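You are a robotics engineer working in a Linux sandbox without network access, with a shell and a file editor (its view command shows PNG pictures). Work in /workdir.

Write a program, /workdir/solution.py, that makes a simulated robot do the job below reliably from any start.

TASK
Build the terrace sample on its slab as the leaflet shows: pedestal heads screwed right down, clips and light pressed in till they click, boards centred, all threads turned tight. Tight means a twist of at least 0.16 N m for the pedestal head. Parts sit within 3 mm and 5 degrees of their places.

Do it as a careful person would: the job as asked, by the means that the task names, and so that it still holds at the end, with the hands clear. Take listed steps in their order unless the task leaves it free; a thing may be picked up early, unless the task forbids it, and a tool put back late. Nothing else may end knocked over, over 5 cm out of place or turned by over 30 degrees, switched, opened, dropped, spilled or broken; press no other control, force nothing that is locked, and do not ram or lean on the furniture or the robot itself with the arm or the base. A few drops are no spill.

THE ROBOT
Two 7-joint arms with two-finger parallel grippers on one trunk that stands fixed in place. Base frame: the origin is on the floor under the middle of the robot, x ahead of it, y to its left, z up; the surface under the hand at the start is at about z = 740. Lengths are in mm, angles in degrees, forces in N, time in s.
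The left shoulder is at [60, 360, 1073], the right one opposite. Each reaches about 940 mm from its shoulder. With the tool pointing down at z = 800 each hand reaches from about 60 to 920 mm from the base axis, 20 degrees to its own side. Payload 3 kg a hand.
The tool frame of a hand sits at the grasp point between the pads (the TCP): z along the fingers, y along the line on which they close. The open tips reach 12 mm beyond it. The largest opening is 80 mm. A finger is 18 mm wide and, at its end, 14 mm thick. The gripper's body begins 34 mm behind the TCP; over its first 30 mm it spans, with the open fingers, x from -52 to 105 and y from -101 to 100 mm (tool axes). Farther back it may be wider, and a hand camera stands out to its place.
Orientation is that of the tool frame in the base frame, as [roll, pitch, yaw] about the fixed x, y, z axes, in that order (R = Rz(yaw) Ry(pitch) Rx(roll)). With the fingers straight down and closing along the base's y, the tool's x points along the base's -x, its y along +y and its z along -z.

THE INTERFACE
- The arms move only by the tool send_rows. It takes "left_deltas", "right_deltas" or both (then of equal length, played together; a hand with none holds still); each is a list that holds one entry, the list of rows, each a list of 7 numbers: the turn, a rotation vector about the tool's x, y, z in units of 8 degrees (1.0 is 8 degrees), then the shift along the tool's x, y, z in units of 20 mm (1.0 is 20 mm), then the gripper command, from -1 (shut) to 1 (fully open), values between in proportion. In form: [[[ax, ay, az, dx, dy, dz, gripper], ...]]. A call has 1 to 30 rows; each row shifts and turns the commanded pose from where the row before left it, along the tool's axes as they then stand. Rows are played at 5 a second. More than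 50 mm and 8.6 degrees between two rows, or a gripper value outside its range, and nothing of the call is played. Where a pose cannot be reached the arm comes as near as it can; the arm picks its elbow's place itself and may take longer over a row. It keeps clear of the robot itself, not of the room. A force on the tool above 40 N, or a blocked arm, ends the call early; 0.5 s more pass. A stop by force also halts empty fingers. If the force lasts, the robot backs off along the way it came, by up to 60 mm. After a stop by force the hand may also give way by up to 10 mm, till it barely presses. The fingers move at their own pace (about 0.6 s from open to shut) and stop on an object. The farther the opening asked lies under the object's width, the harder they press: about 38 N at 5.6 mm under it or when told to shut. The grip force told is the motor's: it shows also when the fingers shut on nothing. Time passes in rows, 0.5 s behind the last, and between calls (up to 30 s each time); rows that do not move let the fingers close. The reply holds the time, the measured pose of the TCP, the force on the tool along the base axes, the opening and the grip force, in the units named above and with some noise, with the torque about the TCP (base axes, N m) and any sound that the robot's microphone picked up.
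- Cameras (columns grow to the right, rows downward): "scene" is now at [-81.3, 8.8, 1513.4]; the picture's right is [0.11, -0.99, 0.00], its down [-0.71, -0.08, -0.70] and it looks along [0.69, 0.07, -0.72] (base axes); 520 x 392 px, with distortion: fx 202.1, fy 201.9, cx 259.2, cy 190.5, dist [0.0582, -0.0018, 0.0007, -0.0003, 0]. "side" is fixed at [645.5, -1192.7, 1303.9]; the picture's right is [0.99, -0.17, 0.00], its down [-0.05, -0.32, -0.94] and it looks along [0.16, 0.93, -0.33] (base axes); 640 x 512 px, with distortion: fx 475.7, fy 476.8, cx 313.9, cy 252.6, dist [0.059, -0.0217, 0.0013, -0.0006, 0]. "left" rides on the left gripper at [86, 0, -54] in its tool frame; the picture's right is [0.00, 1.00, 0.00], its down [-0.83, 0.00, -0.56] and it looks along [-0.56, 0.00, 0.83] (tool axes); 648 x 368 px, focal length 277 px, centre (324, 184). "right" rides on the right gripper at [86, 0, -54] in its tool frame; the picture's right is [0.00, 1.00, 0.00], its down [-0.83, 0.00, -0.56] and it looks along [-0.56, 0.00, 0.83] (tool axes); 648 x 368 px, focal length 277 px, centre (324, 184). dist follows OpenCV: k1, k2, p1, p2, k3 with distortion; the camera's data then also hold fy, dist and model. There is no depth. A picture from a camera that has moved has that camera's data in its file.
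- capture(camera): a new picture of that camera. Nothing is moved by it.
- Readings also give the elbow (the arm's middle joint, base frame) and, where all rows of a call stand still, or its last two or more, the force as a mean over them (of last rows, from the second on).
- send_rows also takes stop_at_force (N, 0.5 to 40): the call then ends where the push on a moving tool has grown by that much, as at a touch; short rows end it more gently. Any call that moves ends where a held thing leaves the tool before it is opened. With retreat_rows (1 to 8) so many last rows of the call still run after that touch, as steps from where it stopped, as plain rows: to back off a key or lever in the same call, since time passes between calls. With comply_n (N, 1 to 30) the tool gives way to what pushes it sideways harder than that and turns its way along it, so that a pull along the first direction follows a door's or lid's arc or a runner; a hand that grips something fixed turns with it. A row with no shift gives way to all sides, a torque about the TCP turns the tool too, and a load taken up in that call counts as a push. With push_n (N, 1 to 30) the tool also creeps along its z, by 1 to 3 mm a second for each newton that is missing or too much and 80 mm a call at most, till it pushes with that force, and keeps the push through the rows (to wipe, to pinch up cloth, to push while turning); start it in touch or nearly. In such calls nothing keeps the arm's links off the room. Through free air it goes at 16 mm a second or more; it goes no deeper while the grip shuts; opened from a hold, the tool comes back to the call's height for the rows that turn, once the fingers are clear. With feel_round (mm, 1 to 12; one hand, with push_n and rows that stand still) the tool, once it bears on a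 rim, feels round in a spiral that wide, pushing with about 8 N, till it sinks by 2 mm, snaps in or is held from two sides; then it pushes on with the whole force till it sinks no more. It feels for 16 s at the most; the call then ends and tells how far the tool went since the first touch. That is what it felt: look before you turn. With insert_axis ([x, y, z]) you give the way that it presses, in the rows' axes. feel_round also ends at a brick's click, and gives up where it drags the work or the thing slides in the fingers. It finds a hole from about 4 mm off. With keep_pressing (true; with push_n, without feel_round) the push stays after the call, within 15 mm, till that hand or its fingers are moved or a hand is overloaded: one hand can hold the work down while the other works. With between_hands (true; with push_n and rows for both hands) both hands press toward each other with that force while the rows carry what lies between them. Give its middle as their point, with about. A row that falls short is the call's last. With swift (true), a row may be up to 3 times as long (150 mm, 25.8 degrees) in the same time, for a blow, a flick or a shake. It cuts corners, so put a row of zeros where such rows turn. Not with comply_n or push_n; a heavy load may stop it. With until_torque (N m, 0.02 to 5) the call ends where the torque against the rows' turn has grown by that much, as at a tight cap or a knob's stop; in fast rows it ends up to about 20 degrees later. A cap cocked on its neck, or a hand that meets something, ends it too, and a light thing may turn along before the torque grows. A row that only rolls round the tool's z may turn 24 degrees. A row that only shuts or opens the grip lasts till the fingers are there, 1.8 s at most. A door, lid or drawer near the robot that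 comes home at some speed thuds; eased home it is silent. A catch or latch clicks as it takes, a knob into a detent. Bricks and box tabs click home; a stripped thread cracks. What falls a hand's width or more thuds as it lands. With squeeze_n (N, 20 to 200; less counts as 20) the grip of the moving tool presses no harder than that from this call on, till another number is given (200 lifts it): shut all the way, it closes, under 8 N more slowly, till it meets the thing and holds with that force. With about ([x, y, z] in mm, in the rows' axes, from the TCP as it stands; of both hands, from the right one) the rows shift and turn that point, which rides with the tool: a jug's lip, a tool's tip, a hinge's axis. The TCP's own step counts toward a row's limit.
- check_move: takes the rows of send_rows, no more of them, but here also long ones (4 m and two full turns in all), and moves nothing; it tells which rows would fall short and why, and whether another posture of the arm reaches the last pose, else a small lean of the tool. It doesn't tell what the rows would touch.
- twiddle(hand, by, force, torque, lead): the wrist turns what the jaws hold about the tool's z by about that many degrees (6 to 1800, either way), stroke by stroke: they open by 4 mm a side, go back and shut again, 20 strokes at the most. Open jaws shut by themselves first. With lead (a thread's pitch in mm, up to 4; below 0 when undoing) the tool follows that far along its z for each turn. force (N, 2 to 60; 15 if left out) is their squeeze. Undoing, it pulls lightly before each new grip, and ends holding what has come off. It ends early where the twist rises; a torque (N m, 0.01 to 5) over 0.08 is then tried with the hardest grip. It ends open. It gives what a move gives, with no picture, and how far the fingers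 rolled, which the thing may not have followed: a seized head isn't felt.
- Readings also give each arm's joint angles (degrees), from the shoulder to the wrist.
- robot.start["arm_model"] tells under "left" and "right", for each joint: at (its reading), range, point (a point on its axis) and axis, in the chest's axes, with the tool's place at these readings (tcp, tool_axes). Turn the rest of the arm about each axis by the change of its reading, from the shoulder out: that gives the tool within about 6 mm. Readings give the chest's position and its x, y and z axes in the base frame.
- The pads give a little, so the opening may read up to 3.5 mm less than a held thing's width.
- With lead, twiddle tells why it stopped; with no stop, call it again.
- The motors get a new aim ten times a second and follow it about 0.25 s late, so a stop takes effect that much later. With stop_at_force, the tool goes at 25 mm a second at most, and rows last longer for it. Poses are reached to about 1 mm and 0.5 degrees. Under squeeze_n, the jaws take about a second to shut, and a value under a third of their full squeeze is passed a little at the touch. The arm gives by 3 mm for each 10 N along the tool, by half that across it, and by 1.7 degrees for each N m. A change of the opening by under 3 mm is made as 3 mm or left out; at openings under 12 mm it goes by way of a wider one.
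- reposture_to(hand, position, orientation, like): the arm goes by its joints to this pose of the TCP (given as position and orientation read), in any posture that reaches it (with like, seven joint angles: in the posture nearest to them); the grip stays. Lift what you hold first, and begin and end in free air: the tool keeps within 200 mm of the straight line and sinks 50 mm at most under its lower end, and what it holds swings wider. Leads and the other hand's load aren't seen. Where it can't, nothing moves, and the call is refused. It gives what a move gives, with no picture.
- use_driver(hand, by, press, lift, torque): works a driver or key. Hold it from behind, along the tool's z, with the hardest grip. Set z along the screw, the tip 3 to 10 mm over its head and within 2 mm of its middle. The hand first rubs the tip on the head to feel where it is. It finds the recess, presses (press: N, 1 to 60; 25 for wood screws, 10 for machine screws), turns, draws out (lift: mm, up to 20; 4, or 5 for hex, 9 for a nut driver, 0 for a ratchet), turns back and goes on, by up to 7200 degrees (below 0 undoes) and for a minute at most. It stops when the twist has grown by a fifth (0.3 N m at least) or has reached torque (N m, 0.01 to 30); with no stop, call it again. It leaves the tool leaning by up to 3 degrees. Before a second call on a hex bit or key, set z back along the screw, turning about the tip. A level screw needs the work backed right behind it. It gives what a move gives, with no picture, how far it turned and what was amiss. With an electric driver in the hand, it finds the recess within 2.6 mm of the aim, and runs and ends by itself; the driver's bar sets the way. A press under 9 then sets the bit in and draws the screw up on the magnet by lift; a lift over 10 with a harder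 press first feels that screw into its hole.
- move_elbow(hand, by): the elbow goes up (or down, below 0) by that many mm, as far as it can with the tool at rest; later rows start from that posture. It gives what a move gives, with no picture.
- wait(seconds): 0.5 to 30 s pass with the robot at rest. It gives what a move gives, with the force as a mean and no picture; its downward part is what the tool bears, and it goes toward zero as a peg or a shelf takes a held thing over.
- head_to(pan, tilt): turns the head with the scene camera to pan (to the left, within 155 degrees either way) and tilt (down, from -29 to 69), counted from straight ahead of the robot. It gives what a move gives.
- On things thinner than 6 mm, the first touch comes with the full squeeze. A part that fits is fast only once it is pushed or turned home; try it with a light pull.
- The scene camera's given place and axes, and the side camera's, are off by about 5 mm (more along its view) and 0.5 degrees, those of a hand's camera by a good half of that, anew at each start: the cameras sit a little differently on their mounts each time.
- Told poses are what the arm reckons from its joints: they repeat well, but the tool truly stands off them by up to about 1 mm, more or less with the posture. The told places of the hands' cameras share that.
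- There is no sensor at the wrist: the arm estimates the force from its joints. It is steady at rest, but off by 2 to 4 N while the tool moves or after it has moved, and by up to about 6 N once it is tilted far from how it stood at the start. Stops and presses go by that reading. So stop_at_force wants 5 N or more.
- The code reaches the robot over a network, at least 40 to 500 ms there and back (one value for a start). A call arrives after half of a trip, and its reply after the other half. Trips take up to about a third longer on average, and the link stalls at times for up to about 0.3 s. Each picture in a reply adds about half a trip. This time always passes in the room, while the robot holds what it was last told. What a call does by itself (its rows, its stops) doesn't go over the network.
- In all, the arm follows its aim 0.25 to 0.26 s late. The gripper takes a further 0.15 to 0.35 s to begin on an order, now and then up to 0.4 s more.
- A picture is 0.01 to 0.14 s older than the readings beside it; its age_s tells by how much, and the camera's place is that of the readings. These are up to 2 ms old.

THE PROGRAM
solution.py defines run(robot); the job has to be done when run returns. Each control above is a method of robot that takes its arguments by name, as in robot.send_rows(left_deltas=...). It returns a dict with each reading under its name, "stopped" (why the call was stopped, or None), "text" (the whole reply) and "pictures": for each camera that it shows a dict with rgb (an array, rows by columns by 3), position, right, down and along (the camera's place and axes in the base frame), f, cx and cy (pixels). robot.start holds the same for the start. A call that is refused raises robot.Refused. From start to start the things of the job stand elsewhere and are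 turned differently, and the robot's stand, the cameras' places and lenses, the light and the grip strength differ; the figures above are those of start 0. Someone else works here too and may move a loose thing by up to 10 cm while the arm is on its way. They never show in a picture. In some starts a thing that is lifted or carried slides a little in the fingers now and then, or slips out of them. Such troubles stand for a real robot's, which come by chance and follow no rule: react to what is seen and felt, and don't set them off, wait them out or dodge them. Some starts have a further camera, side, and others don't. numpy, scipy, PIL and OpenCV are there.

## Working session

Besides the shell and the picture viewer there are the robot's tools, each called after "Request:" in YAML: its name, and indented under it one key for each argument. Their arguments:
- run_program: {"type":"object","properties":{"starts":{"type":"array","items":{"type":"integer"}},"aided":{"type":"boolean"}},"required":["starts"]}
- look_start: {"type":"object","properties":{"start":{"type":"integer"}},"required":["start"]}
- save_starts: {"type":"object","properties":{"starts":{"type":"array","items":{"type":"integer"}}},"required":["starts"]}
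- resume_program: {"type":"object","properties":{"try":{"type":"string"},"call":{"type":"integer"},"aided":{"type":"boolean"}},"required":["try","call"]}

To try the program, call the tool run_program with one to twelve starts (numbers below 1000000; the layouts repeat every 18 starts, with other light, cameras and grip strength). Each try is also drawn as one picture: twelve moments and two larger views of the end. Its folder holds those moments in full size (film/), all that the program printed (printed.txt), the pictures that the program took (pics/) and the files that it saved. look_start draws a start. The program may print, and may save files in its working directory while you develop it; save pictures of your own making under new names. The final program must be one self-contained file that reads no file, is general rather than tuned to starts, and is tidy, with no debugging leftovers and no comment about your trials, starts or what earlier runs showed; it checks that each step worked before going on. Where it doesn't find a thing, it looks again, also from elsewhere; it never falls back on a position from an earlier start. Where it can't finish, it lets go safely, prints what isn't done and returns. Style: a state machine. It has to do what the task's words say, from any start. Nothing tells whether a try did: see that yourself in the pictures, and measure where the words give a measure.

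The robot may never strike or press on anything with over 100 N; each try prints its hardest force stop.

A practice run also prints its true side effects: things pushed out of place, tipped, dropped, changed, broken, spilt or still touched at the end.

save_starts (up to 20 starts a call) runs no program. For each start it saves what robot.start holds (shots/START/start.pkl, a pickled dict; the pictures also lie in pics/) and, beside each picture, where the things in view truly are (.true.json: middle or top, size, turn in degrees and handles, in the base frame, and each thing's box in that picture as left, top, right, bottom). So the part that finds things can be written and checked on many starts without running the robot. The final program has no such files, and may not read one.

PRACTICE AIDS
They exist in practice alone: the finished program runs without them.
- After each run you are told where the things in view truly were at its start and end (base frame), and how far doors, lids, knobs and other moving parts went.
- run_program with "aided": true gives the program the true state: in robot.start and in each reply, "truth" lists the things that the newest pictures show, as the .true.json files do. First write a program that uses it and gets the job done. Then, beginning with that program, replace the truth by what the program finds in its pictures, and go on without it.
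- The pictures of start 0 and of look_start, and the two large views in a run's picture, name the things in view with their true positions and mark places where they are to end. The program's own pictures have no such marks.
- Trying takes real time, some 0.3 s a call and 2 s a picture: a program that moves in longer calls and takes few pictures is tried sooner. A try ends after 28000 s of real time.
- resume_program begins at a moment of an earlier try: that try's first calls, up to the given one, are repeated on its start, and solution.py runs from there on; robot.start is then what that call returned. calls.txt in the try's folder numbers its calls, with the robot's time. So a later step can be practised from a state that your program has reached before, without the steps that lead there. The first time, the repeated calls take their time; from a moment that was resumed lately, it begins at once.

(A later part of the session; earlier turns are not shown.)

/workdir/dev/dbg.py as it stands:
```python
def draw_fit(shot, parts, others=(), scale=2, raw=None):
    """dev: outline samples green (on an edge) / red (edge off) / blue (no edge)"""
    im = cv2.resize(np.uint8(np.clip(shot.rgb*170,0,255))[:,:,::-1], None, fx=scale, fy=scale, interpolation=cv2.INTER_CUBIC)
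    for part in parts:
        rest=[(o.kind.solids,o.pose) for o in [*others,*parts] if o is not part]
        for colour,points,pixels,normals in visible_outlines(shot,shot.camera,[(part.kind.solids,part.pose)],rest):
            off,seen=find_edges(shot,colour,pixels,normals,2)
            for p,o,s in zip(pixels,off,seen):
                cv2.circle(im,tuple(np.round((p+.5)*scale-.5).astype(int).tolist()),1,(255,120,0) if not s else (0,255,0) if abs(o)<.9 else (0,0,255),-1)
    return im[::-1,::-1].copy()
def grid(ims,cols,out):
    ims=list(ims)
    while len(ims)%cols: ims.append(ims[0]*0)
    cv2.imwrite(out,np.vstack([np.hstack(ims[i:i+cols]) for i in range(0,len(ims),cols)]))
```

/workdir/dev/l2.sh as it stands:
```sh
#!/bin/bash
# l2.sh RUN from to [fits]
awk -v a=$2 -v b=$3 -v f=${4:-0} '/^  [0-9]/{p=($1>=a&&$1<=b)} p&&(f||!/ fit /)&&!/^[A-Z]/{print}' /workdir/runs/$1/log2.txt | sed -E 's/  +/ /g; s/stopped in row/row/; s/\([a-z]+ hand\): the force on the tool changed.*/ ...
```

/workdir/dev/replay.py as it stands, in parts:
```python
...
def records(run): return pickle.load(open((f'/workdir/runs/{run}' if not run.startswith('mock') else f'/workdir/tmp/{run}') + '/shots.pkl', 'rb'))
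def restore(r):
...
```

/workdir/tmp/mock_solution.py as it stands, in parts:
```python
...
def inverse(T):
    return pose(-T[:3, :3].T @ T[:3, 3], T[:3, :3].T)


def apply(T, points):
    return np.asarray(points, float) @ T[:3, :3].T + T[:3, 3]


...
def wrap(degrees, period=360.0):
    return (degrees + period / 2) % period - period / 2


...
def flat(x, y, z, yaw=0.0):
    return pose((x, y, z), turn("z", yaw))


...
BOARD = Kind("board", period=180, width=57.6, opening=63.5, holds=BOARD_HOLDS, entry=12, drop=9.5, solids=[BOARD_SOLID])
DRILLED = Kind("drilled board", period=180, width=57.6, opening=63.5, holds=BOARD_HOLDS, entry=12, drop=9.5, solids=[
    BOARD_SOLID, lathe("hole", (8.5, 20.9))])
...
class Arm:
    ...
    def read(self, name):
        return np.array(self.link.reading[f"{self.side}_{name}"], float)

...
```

```bash
cd /workdir; cat > tmp/t22.py <<'E'
exec(open('/workdir/dev/replay.py').read())
for run in ['012_start4','012_start5','012_start7','012_start8']:
    R=records(run)
    for r in R:
        if r['state'] in('CENTRE','RETURN_SLAB'):
            T=r['truth']; sl=[t for t in T if 'slab' in t['name']]
            s=sl[0]; S=flat(*s['centre'][:2],740,wrap(s['yaw'],90))
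            sh,w,p=restore(r)
            out=f"{run} {r['call']} {r['state']} slab {s['centre'][:2]} {s['yaw']}"
            for t in T:
                if 'teak' in t['name']:
                    q=apply(inverse(S),t['centre']); out+=f" {q}"
            print(out, '| mine', *[q.local[:2,3] for q in w.parts if q.kind in (BOARD,DRILLED)])
E
python3 tmp/t22.py; for r in 4 5 8; do grep -E "RETURN_SLAB t" runs/012_start$r/log2.txt | sed -E 's/  +/ /g' | cut -c1-150; echo; done
```

```text
012_start4 551 CENTRE slab [672.0, 82.0] -87.0 [-66.1  -0.5 106. ] [ -1.1  -0.9 106. ] [ 66.1  -0.5 106. ] | mine [-0.   0.8] [-66.   -0.2] [66.  -0.3]
012_start4 561 RETURN_SLAB slab [721.0, 84.0] -87.0 [-66.3  -4.5 106. ] [ -1.1  -1.9 106. ] [ 65.1  -0.4 106. ] | mine [-0.5  0.2] [-65.6   0.1] [66.3  0.1]
012_start5 566 CENTRE slab [682.0, 57.0] -90.0 [ 66.   0. 106.] [ -1.  -1. 106.] [-66.  -1. 106.] | mine [-65.9  -0.1] [0.4 0.6] [66.1  0.6]
012_start5 576 RETURN_SLAB slab [720.0, 56.0] -90.0 [ 65.   0. 106.] [ -1.  -3. 106.] [-67.  -4. 106.] | mine [-65.6   0.2] [-0.  -0.9] [66.7  0.9]
012_start7 643 CENTRE slab [683.0, 75.0] -97.0 [ 65.5  -0.  106. ] [ -0.7  -2.1 106. ] [-66.6   0.9 106. ] | mine [-66.1   0. ] [ 0.5 -0.8] [66.  -1.2]
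012_start7 650 CENTRE slab [683.0, 75.0] -97.0 [ 65.5  -0.  106. ] [ -1.   -0.1 106. ] [-66.6   0.9 106. ] | mine [-65.4   0.6] [0.3 0. ] [66.4 -0.2]
012_start7 661 RETURN_SLAB slab [720.0, 70.0] -97.0 [ 64.6  -1.1 106. ] [ -0.9  -1.1 106. ] [-66.2  -2.1 106. ] | mine [-65.4   0.6] [ 0.3 -0.2] [66.4 -0.2]
012_start8 531 CENTRE slab [681.0, 75.0] -95.0 [ 66.3  -0.2 106. ] [ -0.1   1.  106. ] [-66.3   0.2 106. ] | mine [-66.1   0.3] [0.3 0.9] [66.1 -0.1]
012_start8 537 RETURN_SLAB slab [710.0, 72.0] -95.0 [ 64.3  -0.4 106. ] [ -2.1   0.8 106. ] [-66.4   1.2 106. ] | mine [-65.8   0.4] [0.1 0.8] [66.5  0.2]
 552 RETURN_SLAB t1145.7 l n17 [494.1, 71.0, 791.2] [179.9, 12.0, -176.9] F[-0.9, -1.0, 1.0] Tz-0.02 w79.6 
 553 RETURN_SLAB t1148.5 l n9 [519.4, 72.0, 756.8] [179.9, 12.0, -176.9] F[-0.5, 0.5, 2.1] Tz0.03 w79.6 
 554 RETURN_SLAB t1151.9 l n17 [551.7, 72.2, 753.1] [179.7, 10.7, -176.9] F[-0.9, -0.3, 1.4] Tz0.22 w79.6 ['stopped in row 13 (left hand): the force o
 556 RETURN_SLAB t1156.6 l n10 [493.2, 71.6, 791.5] [179.8, 12.0, -176.9] F[0.3, 0.1, 2.7] Tz0.0 w79.6 
 557 RETURN_SLAB t1159.4 l n9 [518.1, 72.8, 756.8] [179.8, 12.0, -176.8] F[0.3, -0.5, 2.7] Tz0.07 w79.6 
 558 RETURN_SLAB t1163.7 l n17 [575.1, 75.0, 754.3] [179.6, 11.2, -177.0] F[-20.9, -1.8, 1.9] Tz0.18 w79.6 
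 559 RETURN_SLAB t1165.1 l n2 [558.1, 75.5, 771.2] [179.9, 12.1, -176.8] F[0.7, -0.6, 1.3] Tz0.09 w79.6 
 560 RETURN_SLAB t1168.2 l n11 [632.2, 121.6, 985.4] [179.9, 0.0, 157.4] F[-0.4, -0.3, 0.1] Tz0.1 w79.6 

 567 RETURN_SLAB t1095.2 l n17 [501.2, 55.6, 789.5] [179.9, 12.2, 179.8] F[-1.1, -1.5, -0.5] Tz-0.02 w79.7 
 568 RETURN_SLAB t1097.8 l n9 [526.2, 55.9, 754.5] [179.9, 12.2, 179.7] F[-1.8, 1.0, 0.2] Tz0.11 w79.7 
 569 RETURN_SLAB t1101.0 l n13 [556.8, 52.4, 753.4] [179.9, 10.9, 180.0] F[-2.1, -0.1, 0.5] Tz-0.07 w79.7 ['stopped in row 12 (left hand): the force o
 571 RETURN_SLAB t1105.2 l n9 [503.9, 56.7, 790.8] [-179.9, 12.0, 180.0] F[-2.1, 0.7, 0.0] Tz-0.03 w79.7 
 572 RETURN_SLAB t1107.8 l n9 [529.2, 57.0, 755.5] [-179.9, 12.0, 180.0] F[-1.5, 0.5, 0.8] Tz-0.12 w79.7 
 573 RETURN_SLAB t1111.1 l n13 [573.5, 56.0, 754.0] [179.8, 11.1, 179.8] F[-19.8, 0.4, -1.6] Tz0.09 w79.7 
 574 RETURN_SLAB t1112.5 l n2 [555.4, 56.1, 771.2] [-179.9, 12.0, -180.0] F[-0.5, -0.7, -0.3] Tz0.15 w79.7 
 575 RETURN_SLAB t1115.5 l n11 [631.5, 98.0, 984.7] [180.0, 0.2, 155.2] F[-2.1, 2.0, -1.3] Tz-0.01 w79.7 

 532 RETURN_SLAB t883.1 l n17 [506.5, 89.9, 791.3] [-179.9, 12.1, 175.2] F[-1.4, 1.1, -1.2] Tz0.17 w79.6 
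 533 RETURN_SLAB t885.5 l n9 [530.4, 88.2, 756.6] [-179.9, 12.1, 175.2] F[0.0, -0.1, -2.1] Tz0.2 w79.6 
 534 RETURN_SLAB t888.2 l n11 [564.1, 84.5, 754.7] [180.0, 11.1, 175.0] F[-17.8, -0.2, -2.6] Tz0.14 w79.6 
 535 RETURN_SLAB t889.3 l n2 [546.4, 86.5, 771.7] [-179.9, 12.1, 175.2] F[-0.5, 0.3, -2.7] Tz0.0 w79.6 
 536 RETURN_SLAB t891.9 l n10 [621.1, 113.0, 984.9] [-179.9, 0.1, 156.7] F[0.3, -0.8, -1.3] Tz-0.04 w79.6 
```

```bash
cd /workdir; grep -l -E "left the tool|left the fingers" runs/*/log*.txt; grep -h -B4 -A3 -E "left the tool" runs/*/log2.txt | grep -v " fit " | sed -E 's/  +/ /g' | cut -c1-230; grep -h -E "thud" runs/*/log2.txt | cut -c1-220
```

```text
runs/010_start1/log.txt
runs/010_start1/log2.txt
runs/010_start4/log.txt
runs/010_start4/log2.txt
runs/011_start13/log.txt
runs/011_start13/log2.txt
runs/011_start2/log.txt
runs/011_start2/log2.txt
runs/011_start3/log.txt
runs/011_start3/log2.txt
runs/012_start16/log.txt
runs/012_start16/log2.txt
runs/012_start5/log.txt
runs/012_start5/log2.txt
CARRY
 104 CARRY t215.0 l n5 [775.7, 139.7, 872.6] [179.3, 0.0, 147.4] F[-2.6, -0.1, -16.1] Tz-0.15 w51.0 
 106 CARRY t221.3 l n7 [650.1, 117.3, 953.2] [-179.7, 0.2, 152.3] F[0.7, 0.5, 0.7] Tz-0.09 w4.9 ['heard: thud', 'stopped in row 4 (left hand): the held thing left the tool; the commanded pose is now the measured one']
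RECOVER
CHOOSE
SIGHT
--
CARRY
 99 CARRY t224.7 l n5 [753.8, 166.1, 870.9] [179.9, -0.3, 137.9] F[-3.5, -3.3, -15.4] Tz-0.13 w49.3 
 101 CARRY t230.5 l n7 [687.1, 149.8, 919.3] [179.8, 0.4, 145.2] F[0.9, -0.5, 1.5] Tz-0.12 w0.0 ['stopped in row 3 (left hand): the held thing left the tool; the commanded pose is now the measured one']
RECOVER
CHOOSE
SIGHT
--
 344 LOWER t683.5 r n4 [659.4, 139.8, 867.8] [166.4, 0.1, -175.7] F[-1.9, -2.9, -16.7] Tz0.35 w36.0 
RECOVER
 345 RECOVER t685.5 r n6 [660.4, 139.1, 904.3] [166.5, 0.4, -175.3] F[0.5, -2.5, -17.3] Tz0.35 w36.1 
CARRY
 346 CARRY t687.2 r n4 [663.5, 62.8, 912.9] [165.4, 0.1, -176.8] F[-2.0, -0.3, 1.9] Tz0.0 w0.0 ['stopped in row 4 (right hand): the held thing left the tool; the commanded pose is now the measured one']
RECOVER
CHOOSE
SIGHT
--
 288 GRASP t535.4 r n4 [776.9, -295.7, 754.1] [-180.0, -0.1, -150.2] F[-1.6, -0.4, 1.1] Tz-0.08 w54.0 
 289 GRASP t537.1 r n1 [776.8, -295.7, 754.0] [-180.0, -0.1, -150.2] F[-1.7, -0.5, 0.9] Tz-0.08 w38.2 
 290 GRASP t538.5 r n4 [777.0, -295.9, 774.2] [-180.0, -0.1, -150.2] F[-0.7, -1.1, -1.1] Tz-0.2 w38.2 
CARRY
 291 CARRY t540.6 r n14 [686.0, -164.6, 878.3] [-179.6, 0.1, -135.8] F[-0.9, -0.9, -0.2] Tz-0.02 w14.2 ['heard: thud', 'stopped in row 8 (right hand): the held thing left the tool; the commanded pose is now the measured one']
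RECOVER
 292 RECOVER t542.1 r n1 [686.3, -164.4, 878.1] [-179.8, 0.1, -135.9] F[-0.7, -1.0, -1.4] Tz-0.06 w24.0 
 293 RECOVER t543.5 r n4 [685.9, -164.8, 928.3] [-179.8, 0.1, -135.9] F[-0.6, -0.7, 0.8] Tz0.05 w24.0 
--
 404 LOWER t725.3 r n10 [885.7, -237.5, 773.4] [-161.2, -0.1, -79.2] F[-0.6, -0.7, -0.4] Tz0.05 w35.9 ['stopped in row 10 (right hand): the force on the tool changed by as much as was asked; the commanded pose now ']
 405 LOWER t726.6 r n4 [884.2, -239.6, 806.0] [-161.2, -0.1, -79.3] F[-0.5, -1.6, -3.7] Tz0.12 w35.9 
 406 LOWER t727.6 r n2 [887.2, -238.7, 794.4] [-161.2, -0.1, -79.2] F[-0.8, -0.9, -3.0] Tz0.13 w35.9 
 407 LOWER t728.6 r n2 [889.4, -237.0, 794.6] [-161.2, -0.1, -79.2] F[-0.2, -1.8, -2.2] Tz0.03 w35.9 
 408 LOWER t731.3 r n10 [890.5, -237.3, 775.5] [-161.3, -0.3, -79.2] F[-0.7, -1.5, -0.3] Tz0.11 w0.0 ['stopped in row 8 (right hand): the held thing left the tool; the commanded pose is now the measured one']
RECOVER
 409 RECOVER t732.7 r n4 [874.1, -240.2, 822.6] [-161.3, -0.4, -79.3] F[0.0, -2.1, -0.6] Tz0.04 w0.0 
CHOOSE
--
 682 LOWER t1117.3 l n3 [666.4, 412.4, 792.4] [179.7, 0.0, 89.5] F[-1.1, -0.6, 0.5] Tz-0.02 w57.3 
 683 LOWER t1118.3 l n2 [666.6, 408.7, 780.4] [179.7, 0.0, 89.6] F[-0.6, -1.3, 1.6] Tz0.0 w57.3 
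 684 LOWER t1120.3 l n8 [667.0, 408.5, 767.4] [179.7, 0.0, 89.6] F[-1.0, -2.4, 1.2] Tz-0.01 w57.3 ['stopped in row 7 (left hand): the force on the tool changed by as much as was asked; the commanded pose now li']
 685 LOWER t1121.5 l n3 [666.6, 408.6, 791.7] [179.7, 0.0, 89.5] F[1.2, -2.3, 0.3] Tz-0.3 w57.3 
 686 LOWER t1122.7 l n2 [669.0, 410.6, 779.6] [179.6, 0.0, 89.6] F[-1.4, -0.4, 0.2] Tz-0.08 w47.6 ['stopped in row 2 (left hand): the held thing left the tool; the commanded pose is now the measured one']
RECOVER
 687 RECOVER t1124.5 l n6 [668.4, 410.3, 809.3] [179.6, 0.0, 89.6] F[-0.8, -1.3, 2.4] Tz-0.23 w0.0 
RECOVER
--
SCREW
 44 SCREW t112.3 r n3 [764.8, 133.9, 816.9] [179.8, 17.7, -148.6] F[0.9, 0.0, -0.3] Tz-0.02 w62.4 ['right hand out of reach, approached as far as the arm can: row 2 (row 2: the arm is stretched; short by 2.0 mm']
 45 SCREW t114.9 r n8 [764.9, 133.2, 817.1] [-177.8, -17.5, 25.1] F[0.2, 1.3, -1.1] Tz-0.08 w62.4 
 46 SCREW t116.8 r n1 [764.3, 134.0, 817.2] [-177.7, -17.5, 24.7] F[-1.3, 1.5, -1.0] Tz-0.13 w50.5 
 47 SCREW t121.3 r n12 [768.6, 133.3, 829.3] [178.1, 18.2, -158.2] F[-2.8, 3.6, 1.4] Tz0.11 w10.7 ['stopped in row 9 (right hand): the held thing left the tool; the commanded pose is now the measured one']
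RECOVER
 48 RECOVER t123.0 r n1 [768.6, 133.6, 829.0] [178.3, 18.4, -158.1] F[1.1, -0.1, -1.3] Tz0.01 w20.8 
 49 RECOVER t124.7 r n4 [756.0, 123.7, 875.2] [177.9, 18.1, -158.2] F[1.1, 0.6, -2.0] Tz-0.07 w20.8 
--
 486 GRASP t955.8 l n5 [564.7, 364.3, 759.2] [179.9, 0.1, 89.3] F[0.6, 0.3, 1.0] Tz0.05 w63.9 
 487 GRASP t957.7 l n1 [565.0, 364.0, 759.2] [179.9, 0.1, 89.3] F[0.0, -0.2, 1.1] Tz-0.06 w57.7 
 488 GRASP t959.3 l n4 [565.1, 363.8, 778.8] [179.9, 0.1, 89.3] F[0.6, 0.1, -1.8] Tz0.05 w57.7 
CARRY
 489 CARRY t960.8 l n14 [564.5, 364.3, 888.6] [179.9, -0.1, 89.4] F[-0.5, 0.8, 1.6] Tz0.2 w42.2 ['stopped in row 4 (left hand): the held thing left the tool; the commanded pose is now the measured one']
RECOVER
 490 RECOVER t962.8 l n6 [564.7, 364.5, 918.1] [179.8, -0.1, 89.3] F[-1.9, 0.1, 1.0] Tz-0.02 w0.0 
RECOVER
  106 CARRY t221.3 l n7 [650.1, 117.3, 953.2] [-179.7, 0.2, 152.3] F[0.7, 0.5, 0.7] Tz-0.09 w4.9 ['heard: thud', 'stopped in row 4 (left hand): the held thing left the tool; the commanded pose is now the measured one']
  291 CARRY t540.6 r n14 [686.0, -164.6, 878.3] [-179.6, 0.1, -135.8] F[-0.9, -0.9, -0.2] Tz-0.02 w14.2 ['heard: thud', 'stopped in row 8 (right hand): the held thing left the tool; the commanded pose is now the measured
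```

```bash
cd /workdir; for r in runs/01[0-2]_*; do echo "== $r $(grep -c . $r/log.txt) $(tail -1 $r/log.txt | cut -c1-40)"; grep -E "^[A-Z]+[A-Z_]*:" $r/log.txt | cut -c1-75 | sort | uniq -c; grep -E "inhand" $r/log.txt | sed -E 's/.*CARRY>LOWER ([a-z ]+) \[.*inhand (\[[^]]*\]) (\[[^]]*\]).*/\1 \2 \3/' | awk '{gsub(/[\[\]]/," "); k=$1; if(k=="drilled"){$1="";$0=$0}; z=$4; base=(k=="head")?24:(k=="pad")?15:(k=="clip")?13.5:(k=="joist")?17:(k=="light")?13:20; if (z-base>3.5||z-base<-5) print "   slid?",k,$2,$3,$4}'; done
```

```text
== runs/010_start1 56 [163] t325 PARK>DONE cpu0.0
      1 CARRY: the head left the fingers
      1 GIVE_UP: the left arm was stopped: stopped in row 6 (left hand): the force 
      5 LOWER: the left arm was stopped: stopped in row 2 (left hand): the force on
      1 SCREW: the head doesn't get tight
   slid? 40 t104 CARRY>LOWER cpu0.2
   slid? 103 t221 CARRY>RECOVER cpu4.2
   slid? 115 t249 CARRY>LOWER cpu7.0
   slid? 133 t284 CARRY>LOWER cpu0.2
   slid? 139 t292 CARRY>LOWER cpu0.2
   slid? 145 t300 CARRY>LOWER cpu0.2
   slid? 151 t307 CARRY>LOWER cpu0.2
   slid? 157 t314 CARRY>LOWER cpu0.2
== runs/010_start13 11 [77] t172 CHECK>CHOOSE cpu0.2 head [745.
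   slid? 39 t102 CARRY>LOWER cpu0.2
== runs/010_start4 56 [156] t334 PARK>DONE cpu0.0
      1 CARRY: the head left the fingers
      1 GIVE_UP: the left arm was stopped: stopped in row 7 (left hand): the force 
      5 LOWER: the left arm was stopped: stopped in row 2 (left hand): the force on
      1 SCREW: the head doesn't get tight
   slid? 39 t107 CARRY>LOWER cpu0.2
   slid? 98 t230 CARRY>RECOVER cpu3.8
   slid? 108 t252 CARRY>LOWER cpu3.9
   slid? 124 t288 CARRY>LOWER cpu0.2
   slid? 131 t298 CARRY>LOWER cpu0.2
   slid? 138 t307 CARRY>LOWER cpu0.2
   slid? 144 t315 CARRY>LOWER cpu0.2
   slid? 150 t323 CARRY>LOWER cpu0.2
== runs/011_start1 94 [412] t856 PARK>DONE cpu0.0
      7 LOWER: the joist doesn't go into its place
   slid? 38 t103 CARRY>LOWER cpu0.2
   slid? 79 t189 CARRY>LOWER cpu0.2
   slid? 119 t278 CARRY>LOWER cpu0.2
   slid? 159 t367 CARRY>LOWER cpu0.2
   slid? 199 t456 CARRY>LOWER cpu0.2
   slid? 213 t485 CARRY>LOWER cpu0.2
   slid? 232 t520 CARRY>LOWER cpu0.2
   slid? 247 t547 CARRY>LOWER cpu0.2
   slid? 263 t576 CARRY>LOWER cpu0.3
   slid? 278 t605 CARRY>LOWER cpu0.2
   slid? 297 t637 CARRY>LOWER cpu0.3
   slid? 316 t673 CARRY>LOWER cpu0.1
   slid? 335 t708 CARRY>LOWER cpu0.1
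   slid? 354 t743 CARRY>LOWER cpu0.1
   slid? 373 t778 CARRY>LOWER cpu0.1
   slid? 392 t813 CARRY>LOWER cpu0.1
== runs/011_start13 116 [452] t883 PARK>DONE cpu0.0
      1 CARRY: the joist left the fingers
      3 CHECK: the pad doesn't sit in its place
      6 LOWER: the joist doesn't go into its place
   slid? 38 t107 CARRY>LOWER cpu0.2
   slid? 79 t190 CARRY>LOWER cpu0.2
   slid? 119 t273 CARRY>LOWER cpu0.2
   slid? 159 t355 CARRY>LOWER cpu0.2
   slid? 199 t439 CARRY>LOWER cpu0.1
   slid? 214 t466 CARRY>LOWER cpu0.2
   slid? 232 t494 CARRY>LOWER cpu0.2
   slid? 252 t528 CARRY>LOWER cpu0.2
   slid? 267 t555 CARRY>LOWER cpu0.2
   slid? 286 t588 CARRY>LOWER cpu0.2
   slid? 307 t621 CARRY>LOWER cpu0.2
   slid? 326 t657 CARRY>LOWER cpu0.2
   slid? 353 t718 CARRY>LOWER cpu5.1
   slid? 375 t743 CARRY>LOWER cpu0.2
   slid? 394 t771 CARRY>LOWER cpu0.1
   slid? 413 t805 CARRY>LOWER cpu0.1
   slid? 432 t840 CARRY>LOWER cpu0.1
== runs/011_start2 114 [450] t804 PARK>DONE cpu0.0
      1 CARRY: the pad left the fingers
      2 CHECK: the pad doesn't sit in its place
      7 LOWER: the joist doesn't go into its place
   slid? 38 t97 CARRY>LOWER cpu0.2
   slid? 79 t173 CARRY>LOWER cpu0.1
   slid? 119 t247 CARRY>LOWER cpu0.2
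   slid? 159 t325 CARRY>LOWER cpu0.2
   slid? 200 t402 CARRY>LOWER cpu0.2
   slid? 216 t426 CARRY>LOWER cpu0.2
   slid? 234 t452 CARRY>LOWER cpu0.2
   slid? 252 t481 CARRY>LOWER cpu0.2
   slid? 271 t511 CARRY>LOWER cpu0.3
   slid? 301 t559 CARRY>LOWER cpu0.3
   slid? 316 t585 CARRY>LOWER cpu0.2
   slid? 335 t611 CARRY>LOWER cpu0.2
   slid? 354 t638 CARRY>LOWER cpu0.1
   slid? 373 t670 CARRY>LOWER cpu0.1
   slid? 392 t701 CARRY>LOWER cpu0.1
   slid? 411 t732 CARRY>LOWER cpu0.1
   slid? 430 t763 CARRY>LOWER cpu0.1
== runs/011_start3 217 [765] t1248 PARK>DONE cpu0.0
      1 CHECK: the pad doesn't sit in its place
      1 DRAG: the joist isn't where it was
      1 GRASP: a finger met something beside the drilled board
      3 LOWER: the board doesn't go into its place
      4 LOWER: the joist doesn't go into its place
      1 LOWER: the joist left the fingers
      1 LOWER: the left arm was stopped: stopped in row 2 (left hand): the held thi
      1 RECOVER: the board left the fingers
      1 SIGHT: the drilled board isn't where it was
   slid? 38 t91 CARRY>LOWER cpu0.2
   slid? 79 t168 CARRY>LOWER cpu0.1
   slid? 119 t244 CARRY>LOWER cpu0.2
   slid? 159 t321 CARRY>LOWER cpu0.3
   slid? 199 t398 CARRY>LOWER cpu0.2
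   slid? 213 t424 CARRY>LOWER cpu0.2
   slid? 230 t452 CARRY>LOWER cpu0.1
   slid? 248 t476 CARRY>LOWER cpu0.3
   slid? 266 t504 CARRY>LOWER cpu0.2
   slid? 281 t528 CARRY>LOWER cpu0.2
   slid? 297 t557 CARRY>LOWER cpu0.2
   slid? 313 t588 CARRY>LOWER cpu0.2
   slid? 333 t616 CARRY>LOWER cpu0.1
   slid? 352 t645 CARRY>LOWER cpu0.1
   slid? 371 t675 CARRY>LOWER cpu0.1
   slid? 390 t705 CARRY>LOWER cpu0.1
   slid? 425 t771 CARRY>LOWER cpu0.2
   slid? 441 t800 CARRY>LOWER cpu0.3
   slid? 464 t830 CARRY>LOWER cpu0.3
   slid? 487 t860 CARRY>LOWER cpu0.3
   slid? 507 t886 CARRY>LOWER cpu0.3
   slid? 529 t912 CARRY>LOWER cpu0.3
   slid? 550 t938 CARRY>LOWER cpu0.5
   slid? 590 t991 CARRY>LOWER cpu0.3
   slid? 616 t1029 CARRY>LOWER cpu0.3
   slid? 635 t1054 CARRY>LOWER cpu0.3
   slid? 654 t1081 CARRY>LOWER cpu0.1
   slid? 673 t1107 CARRY>LOWER cpu0.1
   slid? 700 t1154 CARRY>LOWER cpu0.3
   slid? 725 t1190 CARRY>LOWER cpu0.3
   slid? 741 t1214 CARRY>LOWER cpu0.4
== runs/012_start14 158 [477] t826 PARK>DONE cpu0.0
      6 GRASP: a finger met something beside the board
      1 LOWER: the board doesn't go into its place
      1 LOWER: the clip doesn't go into its place
   slid? 38 t95 CARRY>LOWER cpu0.3
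   slid? 80 t177 CARRY>LOWER cpu0.5
   slid? 120 t254 CARRY>LOWER cpu0.2
   slid? 161 t329 CARRY>LOWER cpu0.2
   slid? 201 t407 CARRY>LOWER cpu0.3
   slid? 216 t433 CARRY>LOWER cpu0.2
   slid? 232 t459 CARRY>LOWER cpu0.2
   slid? 247 t482 CARRY>LOWER cpu0.3
   slid? 263 t507 CARRY>LOWER cpu0.3
   slid? 278 t532 CARRY>LOWER cpu0.2
   slid? 294 t564 CARRY>LOWER cpu0.2
   slid? 310 t591 CARRY>LOWER cpu0.3
   slid? 329 t620 CARRY>LOWER cpu0.4
   slid? 350 t647 CARRY>LOWER cpu0.3
   slid? 371 t675 CARRY>LOWER cpu0.4
   slid? 392 t700 CARRY>LOWER cpu0.3
   slid? 412 t724 CARRY>LOWER cpu0.4
   slid? 419 t732 CARRY>LOWER cpu0.5
   slid? 469 t805 CARRY>LOWER cpu0.3
== runs/012_start16 40 [75] t173 PARK>DONE cpu0.0
      1 SCREW: the right arm was stopped: stopped in row 9 (right hand): the held t
      3 SCREW: the right hand doesn't get to its place
   slid? 37 t104 CARRY>LOWER cpu0.2
== runs/012_start4 169 [561] t1174 PARK>DONE cpu0.0
      1 DRAG: the joist isn't where it was
      1 LOWER: the board doesn't go into its place
      2 LOWER: the clip doesn't go into its place
      1 LOWER: the right arm was stopped: stopped in row 6 (right hand): the force 
      1 RETURN_SLAB: the left arm was stopped: stopped in row 13 (left hand): the f
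   slid? 38 t109 CARRY>LOWER cpu0.2
   slid? 83 t211 CARRY>LOWER cpu0.2
   slid? 123 t306 CARRY>LOWER cpu0.3
   slid? 129 t316 CARRY>LOWER cpu0.4
   slid? 169 t409 CARRY>LOWER cpu0.2
   slid? 210 t504 CARRY>LOWER cpu0.2
   slid? 224 t534 CARRY>LOWER cpu0.2
   slid? 240 t566 CARRY>LOWER cpu0.1
   slid? 255 t596 CARRY>LOWER cpu0.1
   slid? 270 t625 CARRY>LOWER cpu0.2
   slid? 288 t664 CARRY>LOWER cpu0.4
   slid? 313 t724 CARRY>LOWER cpu0.5
   slid? 329 t757 CARRY>LOWER cpu0.2
   slid? 336 t769 CARRY>LOWER cpu0.3
   slid? 357 t804 CARRY>LOWER cpu0.4
   slid? 378 t840 CARRY>LOWER cpu0.5
   slid? 386 t852 CARRY>LOWER cpu0.4
   slid? 407 t887 CARRY>LOWER cpu0.3
   slid? 427 t919 CARRY>LOWER cpu0.4
   slid? 448 t956 CARRY>LOWER cpu0.3
   slid? 468 t990 CARRY>LOWER cpu0.2
   slid? 483 t1020 CARRY>LOWER cpu0.3
   slid? 490 t1032 CARRY>LOWER cpu0.3
   slid? 517 t1082 CARRY>LOWER cpu0.3
   slid? 533 t1112 CARRY>LOWER cpu0.5
== runs/012_start5 185 [576] t1121 PARK>DONE cpu0.0
      1 CARRY: the left arm was stopped: stopped in row 4 (left hand): the held thi
      1 DRAG: the joist isn't where it was
      1 GRASP: a finger met something beside the board
      2 LOWER: the pad doesn't go into its place
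      1 RECOVER: the board left the fingers
      1 RETURN_SLAB: the left arm was stopped: stopped in row 12 (left hand): the f
      1 SIGHT: the head isn't where it was
   slid? 41 t111 CARRY>LOWER cpu0.2
   slid? 82 t196 CARRY>LOWER cpu0.2
   slid? 122 t280 CARRY>LOWER cpu0.2
   slid? 162 t367 CARRY>LOWER cpu0.2
   slid? 203 t455 CARRY>LOWER cpu0.2
   slid? 218 t483 CARRY>LOWER cpu0.2
   slid? 234 t512 CARRY>LOWER cpu0.2
   slid? 241 t523 CARRY>LOWER cpu0.2
   slid? 261 t556 CARRY>LOWER cpu0.1
   slid? 274 t579 CARRY>LOWER cpu0.2
   slid? 289 t606 CARRY>LOWER cpu0.1
   slid? 304 t633 CARRY>LOWER cpu0.2
   slid? 319 t662 CARRY>LOWER cpu0.4
   slid? 349 t742 CARRY>LOWER cpu0.3
   slid? 365 t773 CARRY>LOWER cpu0.2
   slid? 387 t810 CARRY>LOWER cpu0.3
   slid? 406 t840 CARRY>LOWER cpu0.4
   slid? 427 t872 CARRY>LOWER cpu0.2
   slid? 447 t901 CARRY>LOWER cpu0.2
   slid? 467 t929 CARRY>LOWER cpu0.5
   slid? 501 t986 CARRY>LOWER cpu0.2
   slid? 516 t1012 CARRY>LOWER cpu0.3
   slid? 531 t1038 CARRY>LOWER cpu0.2
   slid? 547 t1065 CARRY>LOWER cpu0.6
== runs/012_start7 195 [661] t1110 PARK>DONE cpu0.0
      1 GRASP: the jaws didn't close on the pad
      6 LOWER: the board doesn't go into its place
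      2 LOWER: the pad doesn't go into its place
      1 RETURN_SLAB: the left arm was stopped: stopped in row 8 (left hand): the fo
   slid? 38 t93 CARRY>LOWER cpu0.2
   slid? 79 t171 CARRY>LOWER cpu0.3
   slid? 119 t246 CARRY>LOWER cpu0.2
   slid? 160 t322 CARRY>LOWER cpu0.2
   slid? 200 t400 CARRY>LOWER cpu0.3
   slid? 215 t427 CARRY>LOWER cpu0.3
   slid? 237 t464 CARRY>LOWER cpu0.2
   slid? 244 t474 CARRY>LOWER cpu0.2
   slid? 259 t498 CARRY>LOWER cpu0.2
   slid? 274 t523 CARRY>LOWER cpu0.1
   slid? 281 t533 CARRY>LOWER cpu0.2
   slid? 303 t572 CARRY>LOWER cpu0.2
   slid? 319 t600 CARRY>LOWER cpu0.5
   slid? 335 t629 CARRY>LOWER cpu0.4
   slid? 358 t657 CARRY>LOWER cpu0.3
   slid? 380 t687 CARRY>LOWER cpu0.3
   slid? 400 t713 CARRY>LOWER cpu0.4
   slid? 423 t746 CARRY>LOWER cpu0.4
   slid? 446 t776 CARRY>LOWER cpu0.5
   slid? 468 t806 CARRY>LOWER cpu0.3
   slid? 475 t816 CARRY>LOWER cpu0.3
   slid? 490 t840 CARRY>LOWER cpu0.3
   slid? 497 t849 CARRY>LOWER cpu0.2
   slid? 516 t878 CARRY>LOWER cpu0.1
   slid? 529 t898 CARRY>LOWER cpu0.2
   slid? 536 t907 CARRY>LOWER cpu0.3
   slid? 555 t937 CARRY>LOWER cpu0.1
   slid? 568 t957 CARRY>LOWER cpu0.2
   slid? 575 t968 CARRY>LOWER cpu0.3
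   slid? 602 t1010 CARRY>LOWER cpu0.3
   slid? 624 t1043 CARRY>LOWER cpu0.3
== runs/012_start8 160 [537] t896 PARK>DONE cpu0.0
      1 LOWER: the board doesn't go into its place
      2 LOWER: the clip doesn't go into its place
      1 LOWER: the head doesn't go into its place
   slid? 38 t97 CARRY>LOWER cpu0.2
   slid? 80 t174 CARRY>LOWER cpu0.2
   slid? 120 t248 CARRY>LOWER cpu0.4
   slid? 160 t324 CARRY>LOWER cpu0.5
   slid? 167 t332 CARRY>LOWER cpu0.4
   slid? 207 t410 CARRY>LOWER cpu0.3
   slid? 221 t434 CARRY>LOWER cpu0.2
   slid? 237 t461 CARRY>LOWER cpu0.2
   slid? 252 t483 CARRY>LOWER cpu0.2
   slid? 268 t508 CARRY>LOWER cpu0.2
   slid? 284 t536 CARRY>LOWER cpu0.2
   slid? 300 t564 CARRY>LOWER cpu0.2
   slid? 317 t591 CARRY>LOWER cpu0.2
   slid? 324 t599 CARRY>LOWER cpu0.2
   slid? 344 t624 CARRY>LOWER cpu0.3
   slid? 351 t632 CARRY>LOWER cpu0.4
   slid? 372 t661 CARRY>LOWER cpu0.5
   slid? 396 t695 CARRY>LOWER cpu0.4
   slid? 417 t721 CARRY>LOWER cpu0.3
   slid? 437 t748 CARRY>LOWER cpu0.6
   slid? 458 t777 CARRY>LOWER cpu0.2
   slid? 474 t801 CARRY>LOWER cpu0.2
   slid? 481 t810 CARRY>LOWER cpu0.2
   slid? 496 t832 CARRY>LOWER cpu0.2
   slid? 513 t858 CARRY>LOWER cpu0.5
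```

```bash
cd /workdir; dev/l2.sh 012_start4 124 134; echo; grep -n "DRAG" runs/012_start4/log.txt | cut -c1-200; awk '/^DRAG/{p=1} /^RECOVER/{p=0} p' runs/012_start4/log2.txt | sed -E 's/  +/ /g' | grep -v -E "fit (pad|head|clip|board|holder|light)" | cut -c1-140 | head -24; python3 - <<'E'
exec(open('/workdir/dev/replay.py').read())
for run in ('012_start4','012_start5'):
  for r in records(run):
    if r['state']=='DRAG': print(r['call'],[(t['centre'],t['yaw']) for t in r['truth'] if 'alumin' in t['name']])
E
```

```text
 124 CARRY t306.1 r n17 [581.1, 157.4, 873.6] [-179.8, 0.3, -116.5] F[-0.4, 0.7, 0.2] Tz0.02 w50.1 
 126 LOWER t308.2 r n1 [580.8, 158.2, 856.0] [-179.8, -0.6, -116.5] F[0.4, 0.4, 0.4] Tz0.06 w50.1 
 127 LOWER t309.8 r n3 [580.4, 157.9, 828.1] [-179.8, -0.7, -116.5] F[0.5, 0.8, 1.0] Tz0.11 w50.1 
 128 LOWER t311.8 r n9 [580.6, 157.9, 814.8] [-179.9, -0.7, -116.5] F[0.0, 1.8, -0.2] Tz0.22 w50.1 ['row 6 (right hand): the force on the tool passed its limit at 40 N (t
 129 RECOVER t314.0 r n6 [580.7, 157.8, 844.7] [-179.8, -0.7, -116.5] F[0.7, 1.7, -1.5] Tz0.29 w50.1 
 130 CARRY t315.5 r n3 [580.8, 158.2, 873.3] [-179.8, -0.7, -116.5] F[0.6, 0.6, -0.1] Tz0.38 w50.1 
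 132 LOWER t317.8 r n1 [580.2, 158.0, 854.3] [179.6, -1.6, -116.5] F[0.8, 0.2, 0.0] Tz0.22 w50.1 
 133 LOWER t319.3 r n3 [580.1, 158.2, 827.0] [179.6, -1.7, -116.5] F[0.4, 0.5, -0.5] Tz0.16 w50.1 
 134 LOWER t321.4 r n9 [580.5, 157.7, 815.2] [179.7, -1.7, -116.5] F[1.5, 1.2, 0.6] Tz0.21 w50.1 ['row 6 TOUCH

73:[297] t677 CHOOSE>DRAG cpu0.0
74:DRAG: the joist isn't where it was
75:[297] t703 DRAG>RECOVER cpu2.6 | slab [670.6  81.5 739.8] err [-1.4 -0.5  0.3] dyaw 0.1 tilt 0.0/0
DRAG
 298 DRAG t680.4 l n9 [449.5, 481.9, 999.6] [-180.0, 0.2, 180.0] F[0.9, -2.1, 0.8] Tz-0.09 w46.1 
 299 DRAG t684.8 r n17 [905.7, -281.9, 910.1] [-165.3, -1.7, -74.4] F[0.1, 1.3, -0.4] Tz0.16 w53.7 
 fit joist at [ 931.1 -218.1 740.6] moved [ 0.1 0.3 -0. ] [ 0. 0. -0.1] 286/287=1.00 L0.98
 fit joist at [ 929.2 -211.3 740.6] moved [ 7. 0.3 -0. ] [ 0. 0. -0.1] 286/287=1.00 L0.98
 fit joist at [ 933. -224.8 740.6] moved [-6.9 0.3 -0. ] [ 0. 0. -0.1] 286/287=1.00 L0.98
 fit joist at [ 927.3 -204.6 740.6] moved [ 5.3 0.3 -0. ] [ 0. 0. -0.1] 226/277=0.82 L0.38
 fit joist at [ 934.9 -231.5 740.6] moved [-4.9 0.3 -0. ] [ 0. 0. -0.1] 231/296=0.78 L0.34
 301 DRAG t689.9 r n15 [932.5, -215.5, 795.0] [179.9, -45.0, 0.2] F[-0.9, 1.3, -1.7] Tz0.12 w0.0 
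 302 DRAG t693.1 r n12 [932.9, -216.3, 778.6] [179.9, -44.9, 0.1] F[-0.5, -0.3, 1.0] Tz0.35 w0.0 ['stopped in row 11 (right hand): the force
 303 DRAG t696.7 r n13 [902.1, -220.9, 778.6] [-179.9, -45.7, 0.2] F[2.7, 0.3, 10.2] Tz0.24 w0.0 
 304 DRAG t698.2 r n3 [899.2, -221.5, 799.4] [179.9, -44.9, 0.1] F[-0.4, 0.7, -0.9] Tz0.24 w0.0 
 305 DRAG t702.6 r n17 [889.0, -284.3, 910.0] [-165.2, -1.6, -74.5] F[0.7, 1.6, 0.6] Tz0.13 w0.0 
 fit joist at [ 914.6 -220.8 740.6] moved [-1.5 -2.9 -0. ] [0. 0. 3.7] 49/258=0.19 L0.40
 fit joist at [ 912.7 -214. 740.6] moved [-2.6 -3.1 0. ] [0. 0. 3.9] 40/242=0.17 L0.23
 fit joist at [ 916.5 -227.5 740.6] moved [-6.5 -2.6 0. ] [0. 0. 3.8] 48/261=0.18 L0.25
 fit joist at [ 910.8 -207.3 740.6] moved [-0.9 -3.3 0. ] [0. 0. 4.3] 33/232=0.14 L0.13
 fit joist at [ 918.4 -234.3 740.6] moved [-2.3 -2. -0. ] [0. 0. 3.8] 44/289=0.15 L0.19
 fit joist at [ 900. -222. 740.6] moved [ 0.6 -0.1 -0. ] [0. 0. 0.3] 255/255=1.00 L1.00
 fit joist at [ 898.9 -215.1 740.6] moved [-0.9 -0.1 -0. ] [0. 0. 0.3] 202/237=0.85 L0.41
 fit joist at [ 901.1 -228.9 740.6] moved [ 2.6 -0. -0. ] [0. 0. 0.3] 217/277=0.78 L0.30
 fit joist at [ 897.8 -208.2 740.6] moved [ 1.1 -0.2 -0. ] [0. 0. 0.3] 185/227=0.81 L0.07
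 fit joist at [ 902.2 -235.8 740.6] moved [-1. -0. -0.] [0. 0. 0.3] 213/286=0.74 L0.12
300 [([667.0, 162.0, 823.0], 93.0), ([931.0, -218.0, 752.0], 16.0)]
306 [([667.0, 162.0, 823.0], 93.0), ([900.0, -222.0, 752.0], 9.0)]
331 [([941.0, 368.0, 752.0], -36.0), ([682.0, 136.0, 823.0], 90.0)]
337 [([909.0, 366.0, 752.0], -34.0), ([682.0, 136.0, 823.0], 90.0)]
```

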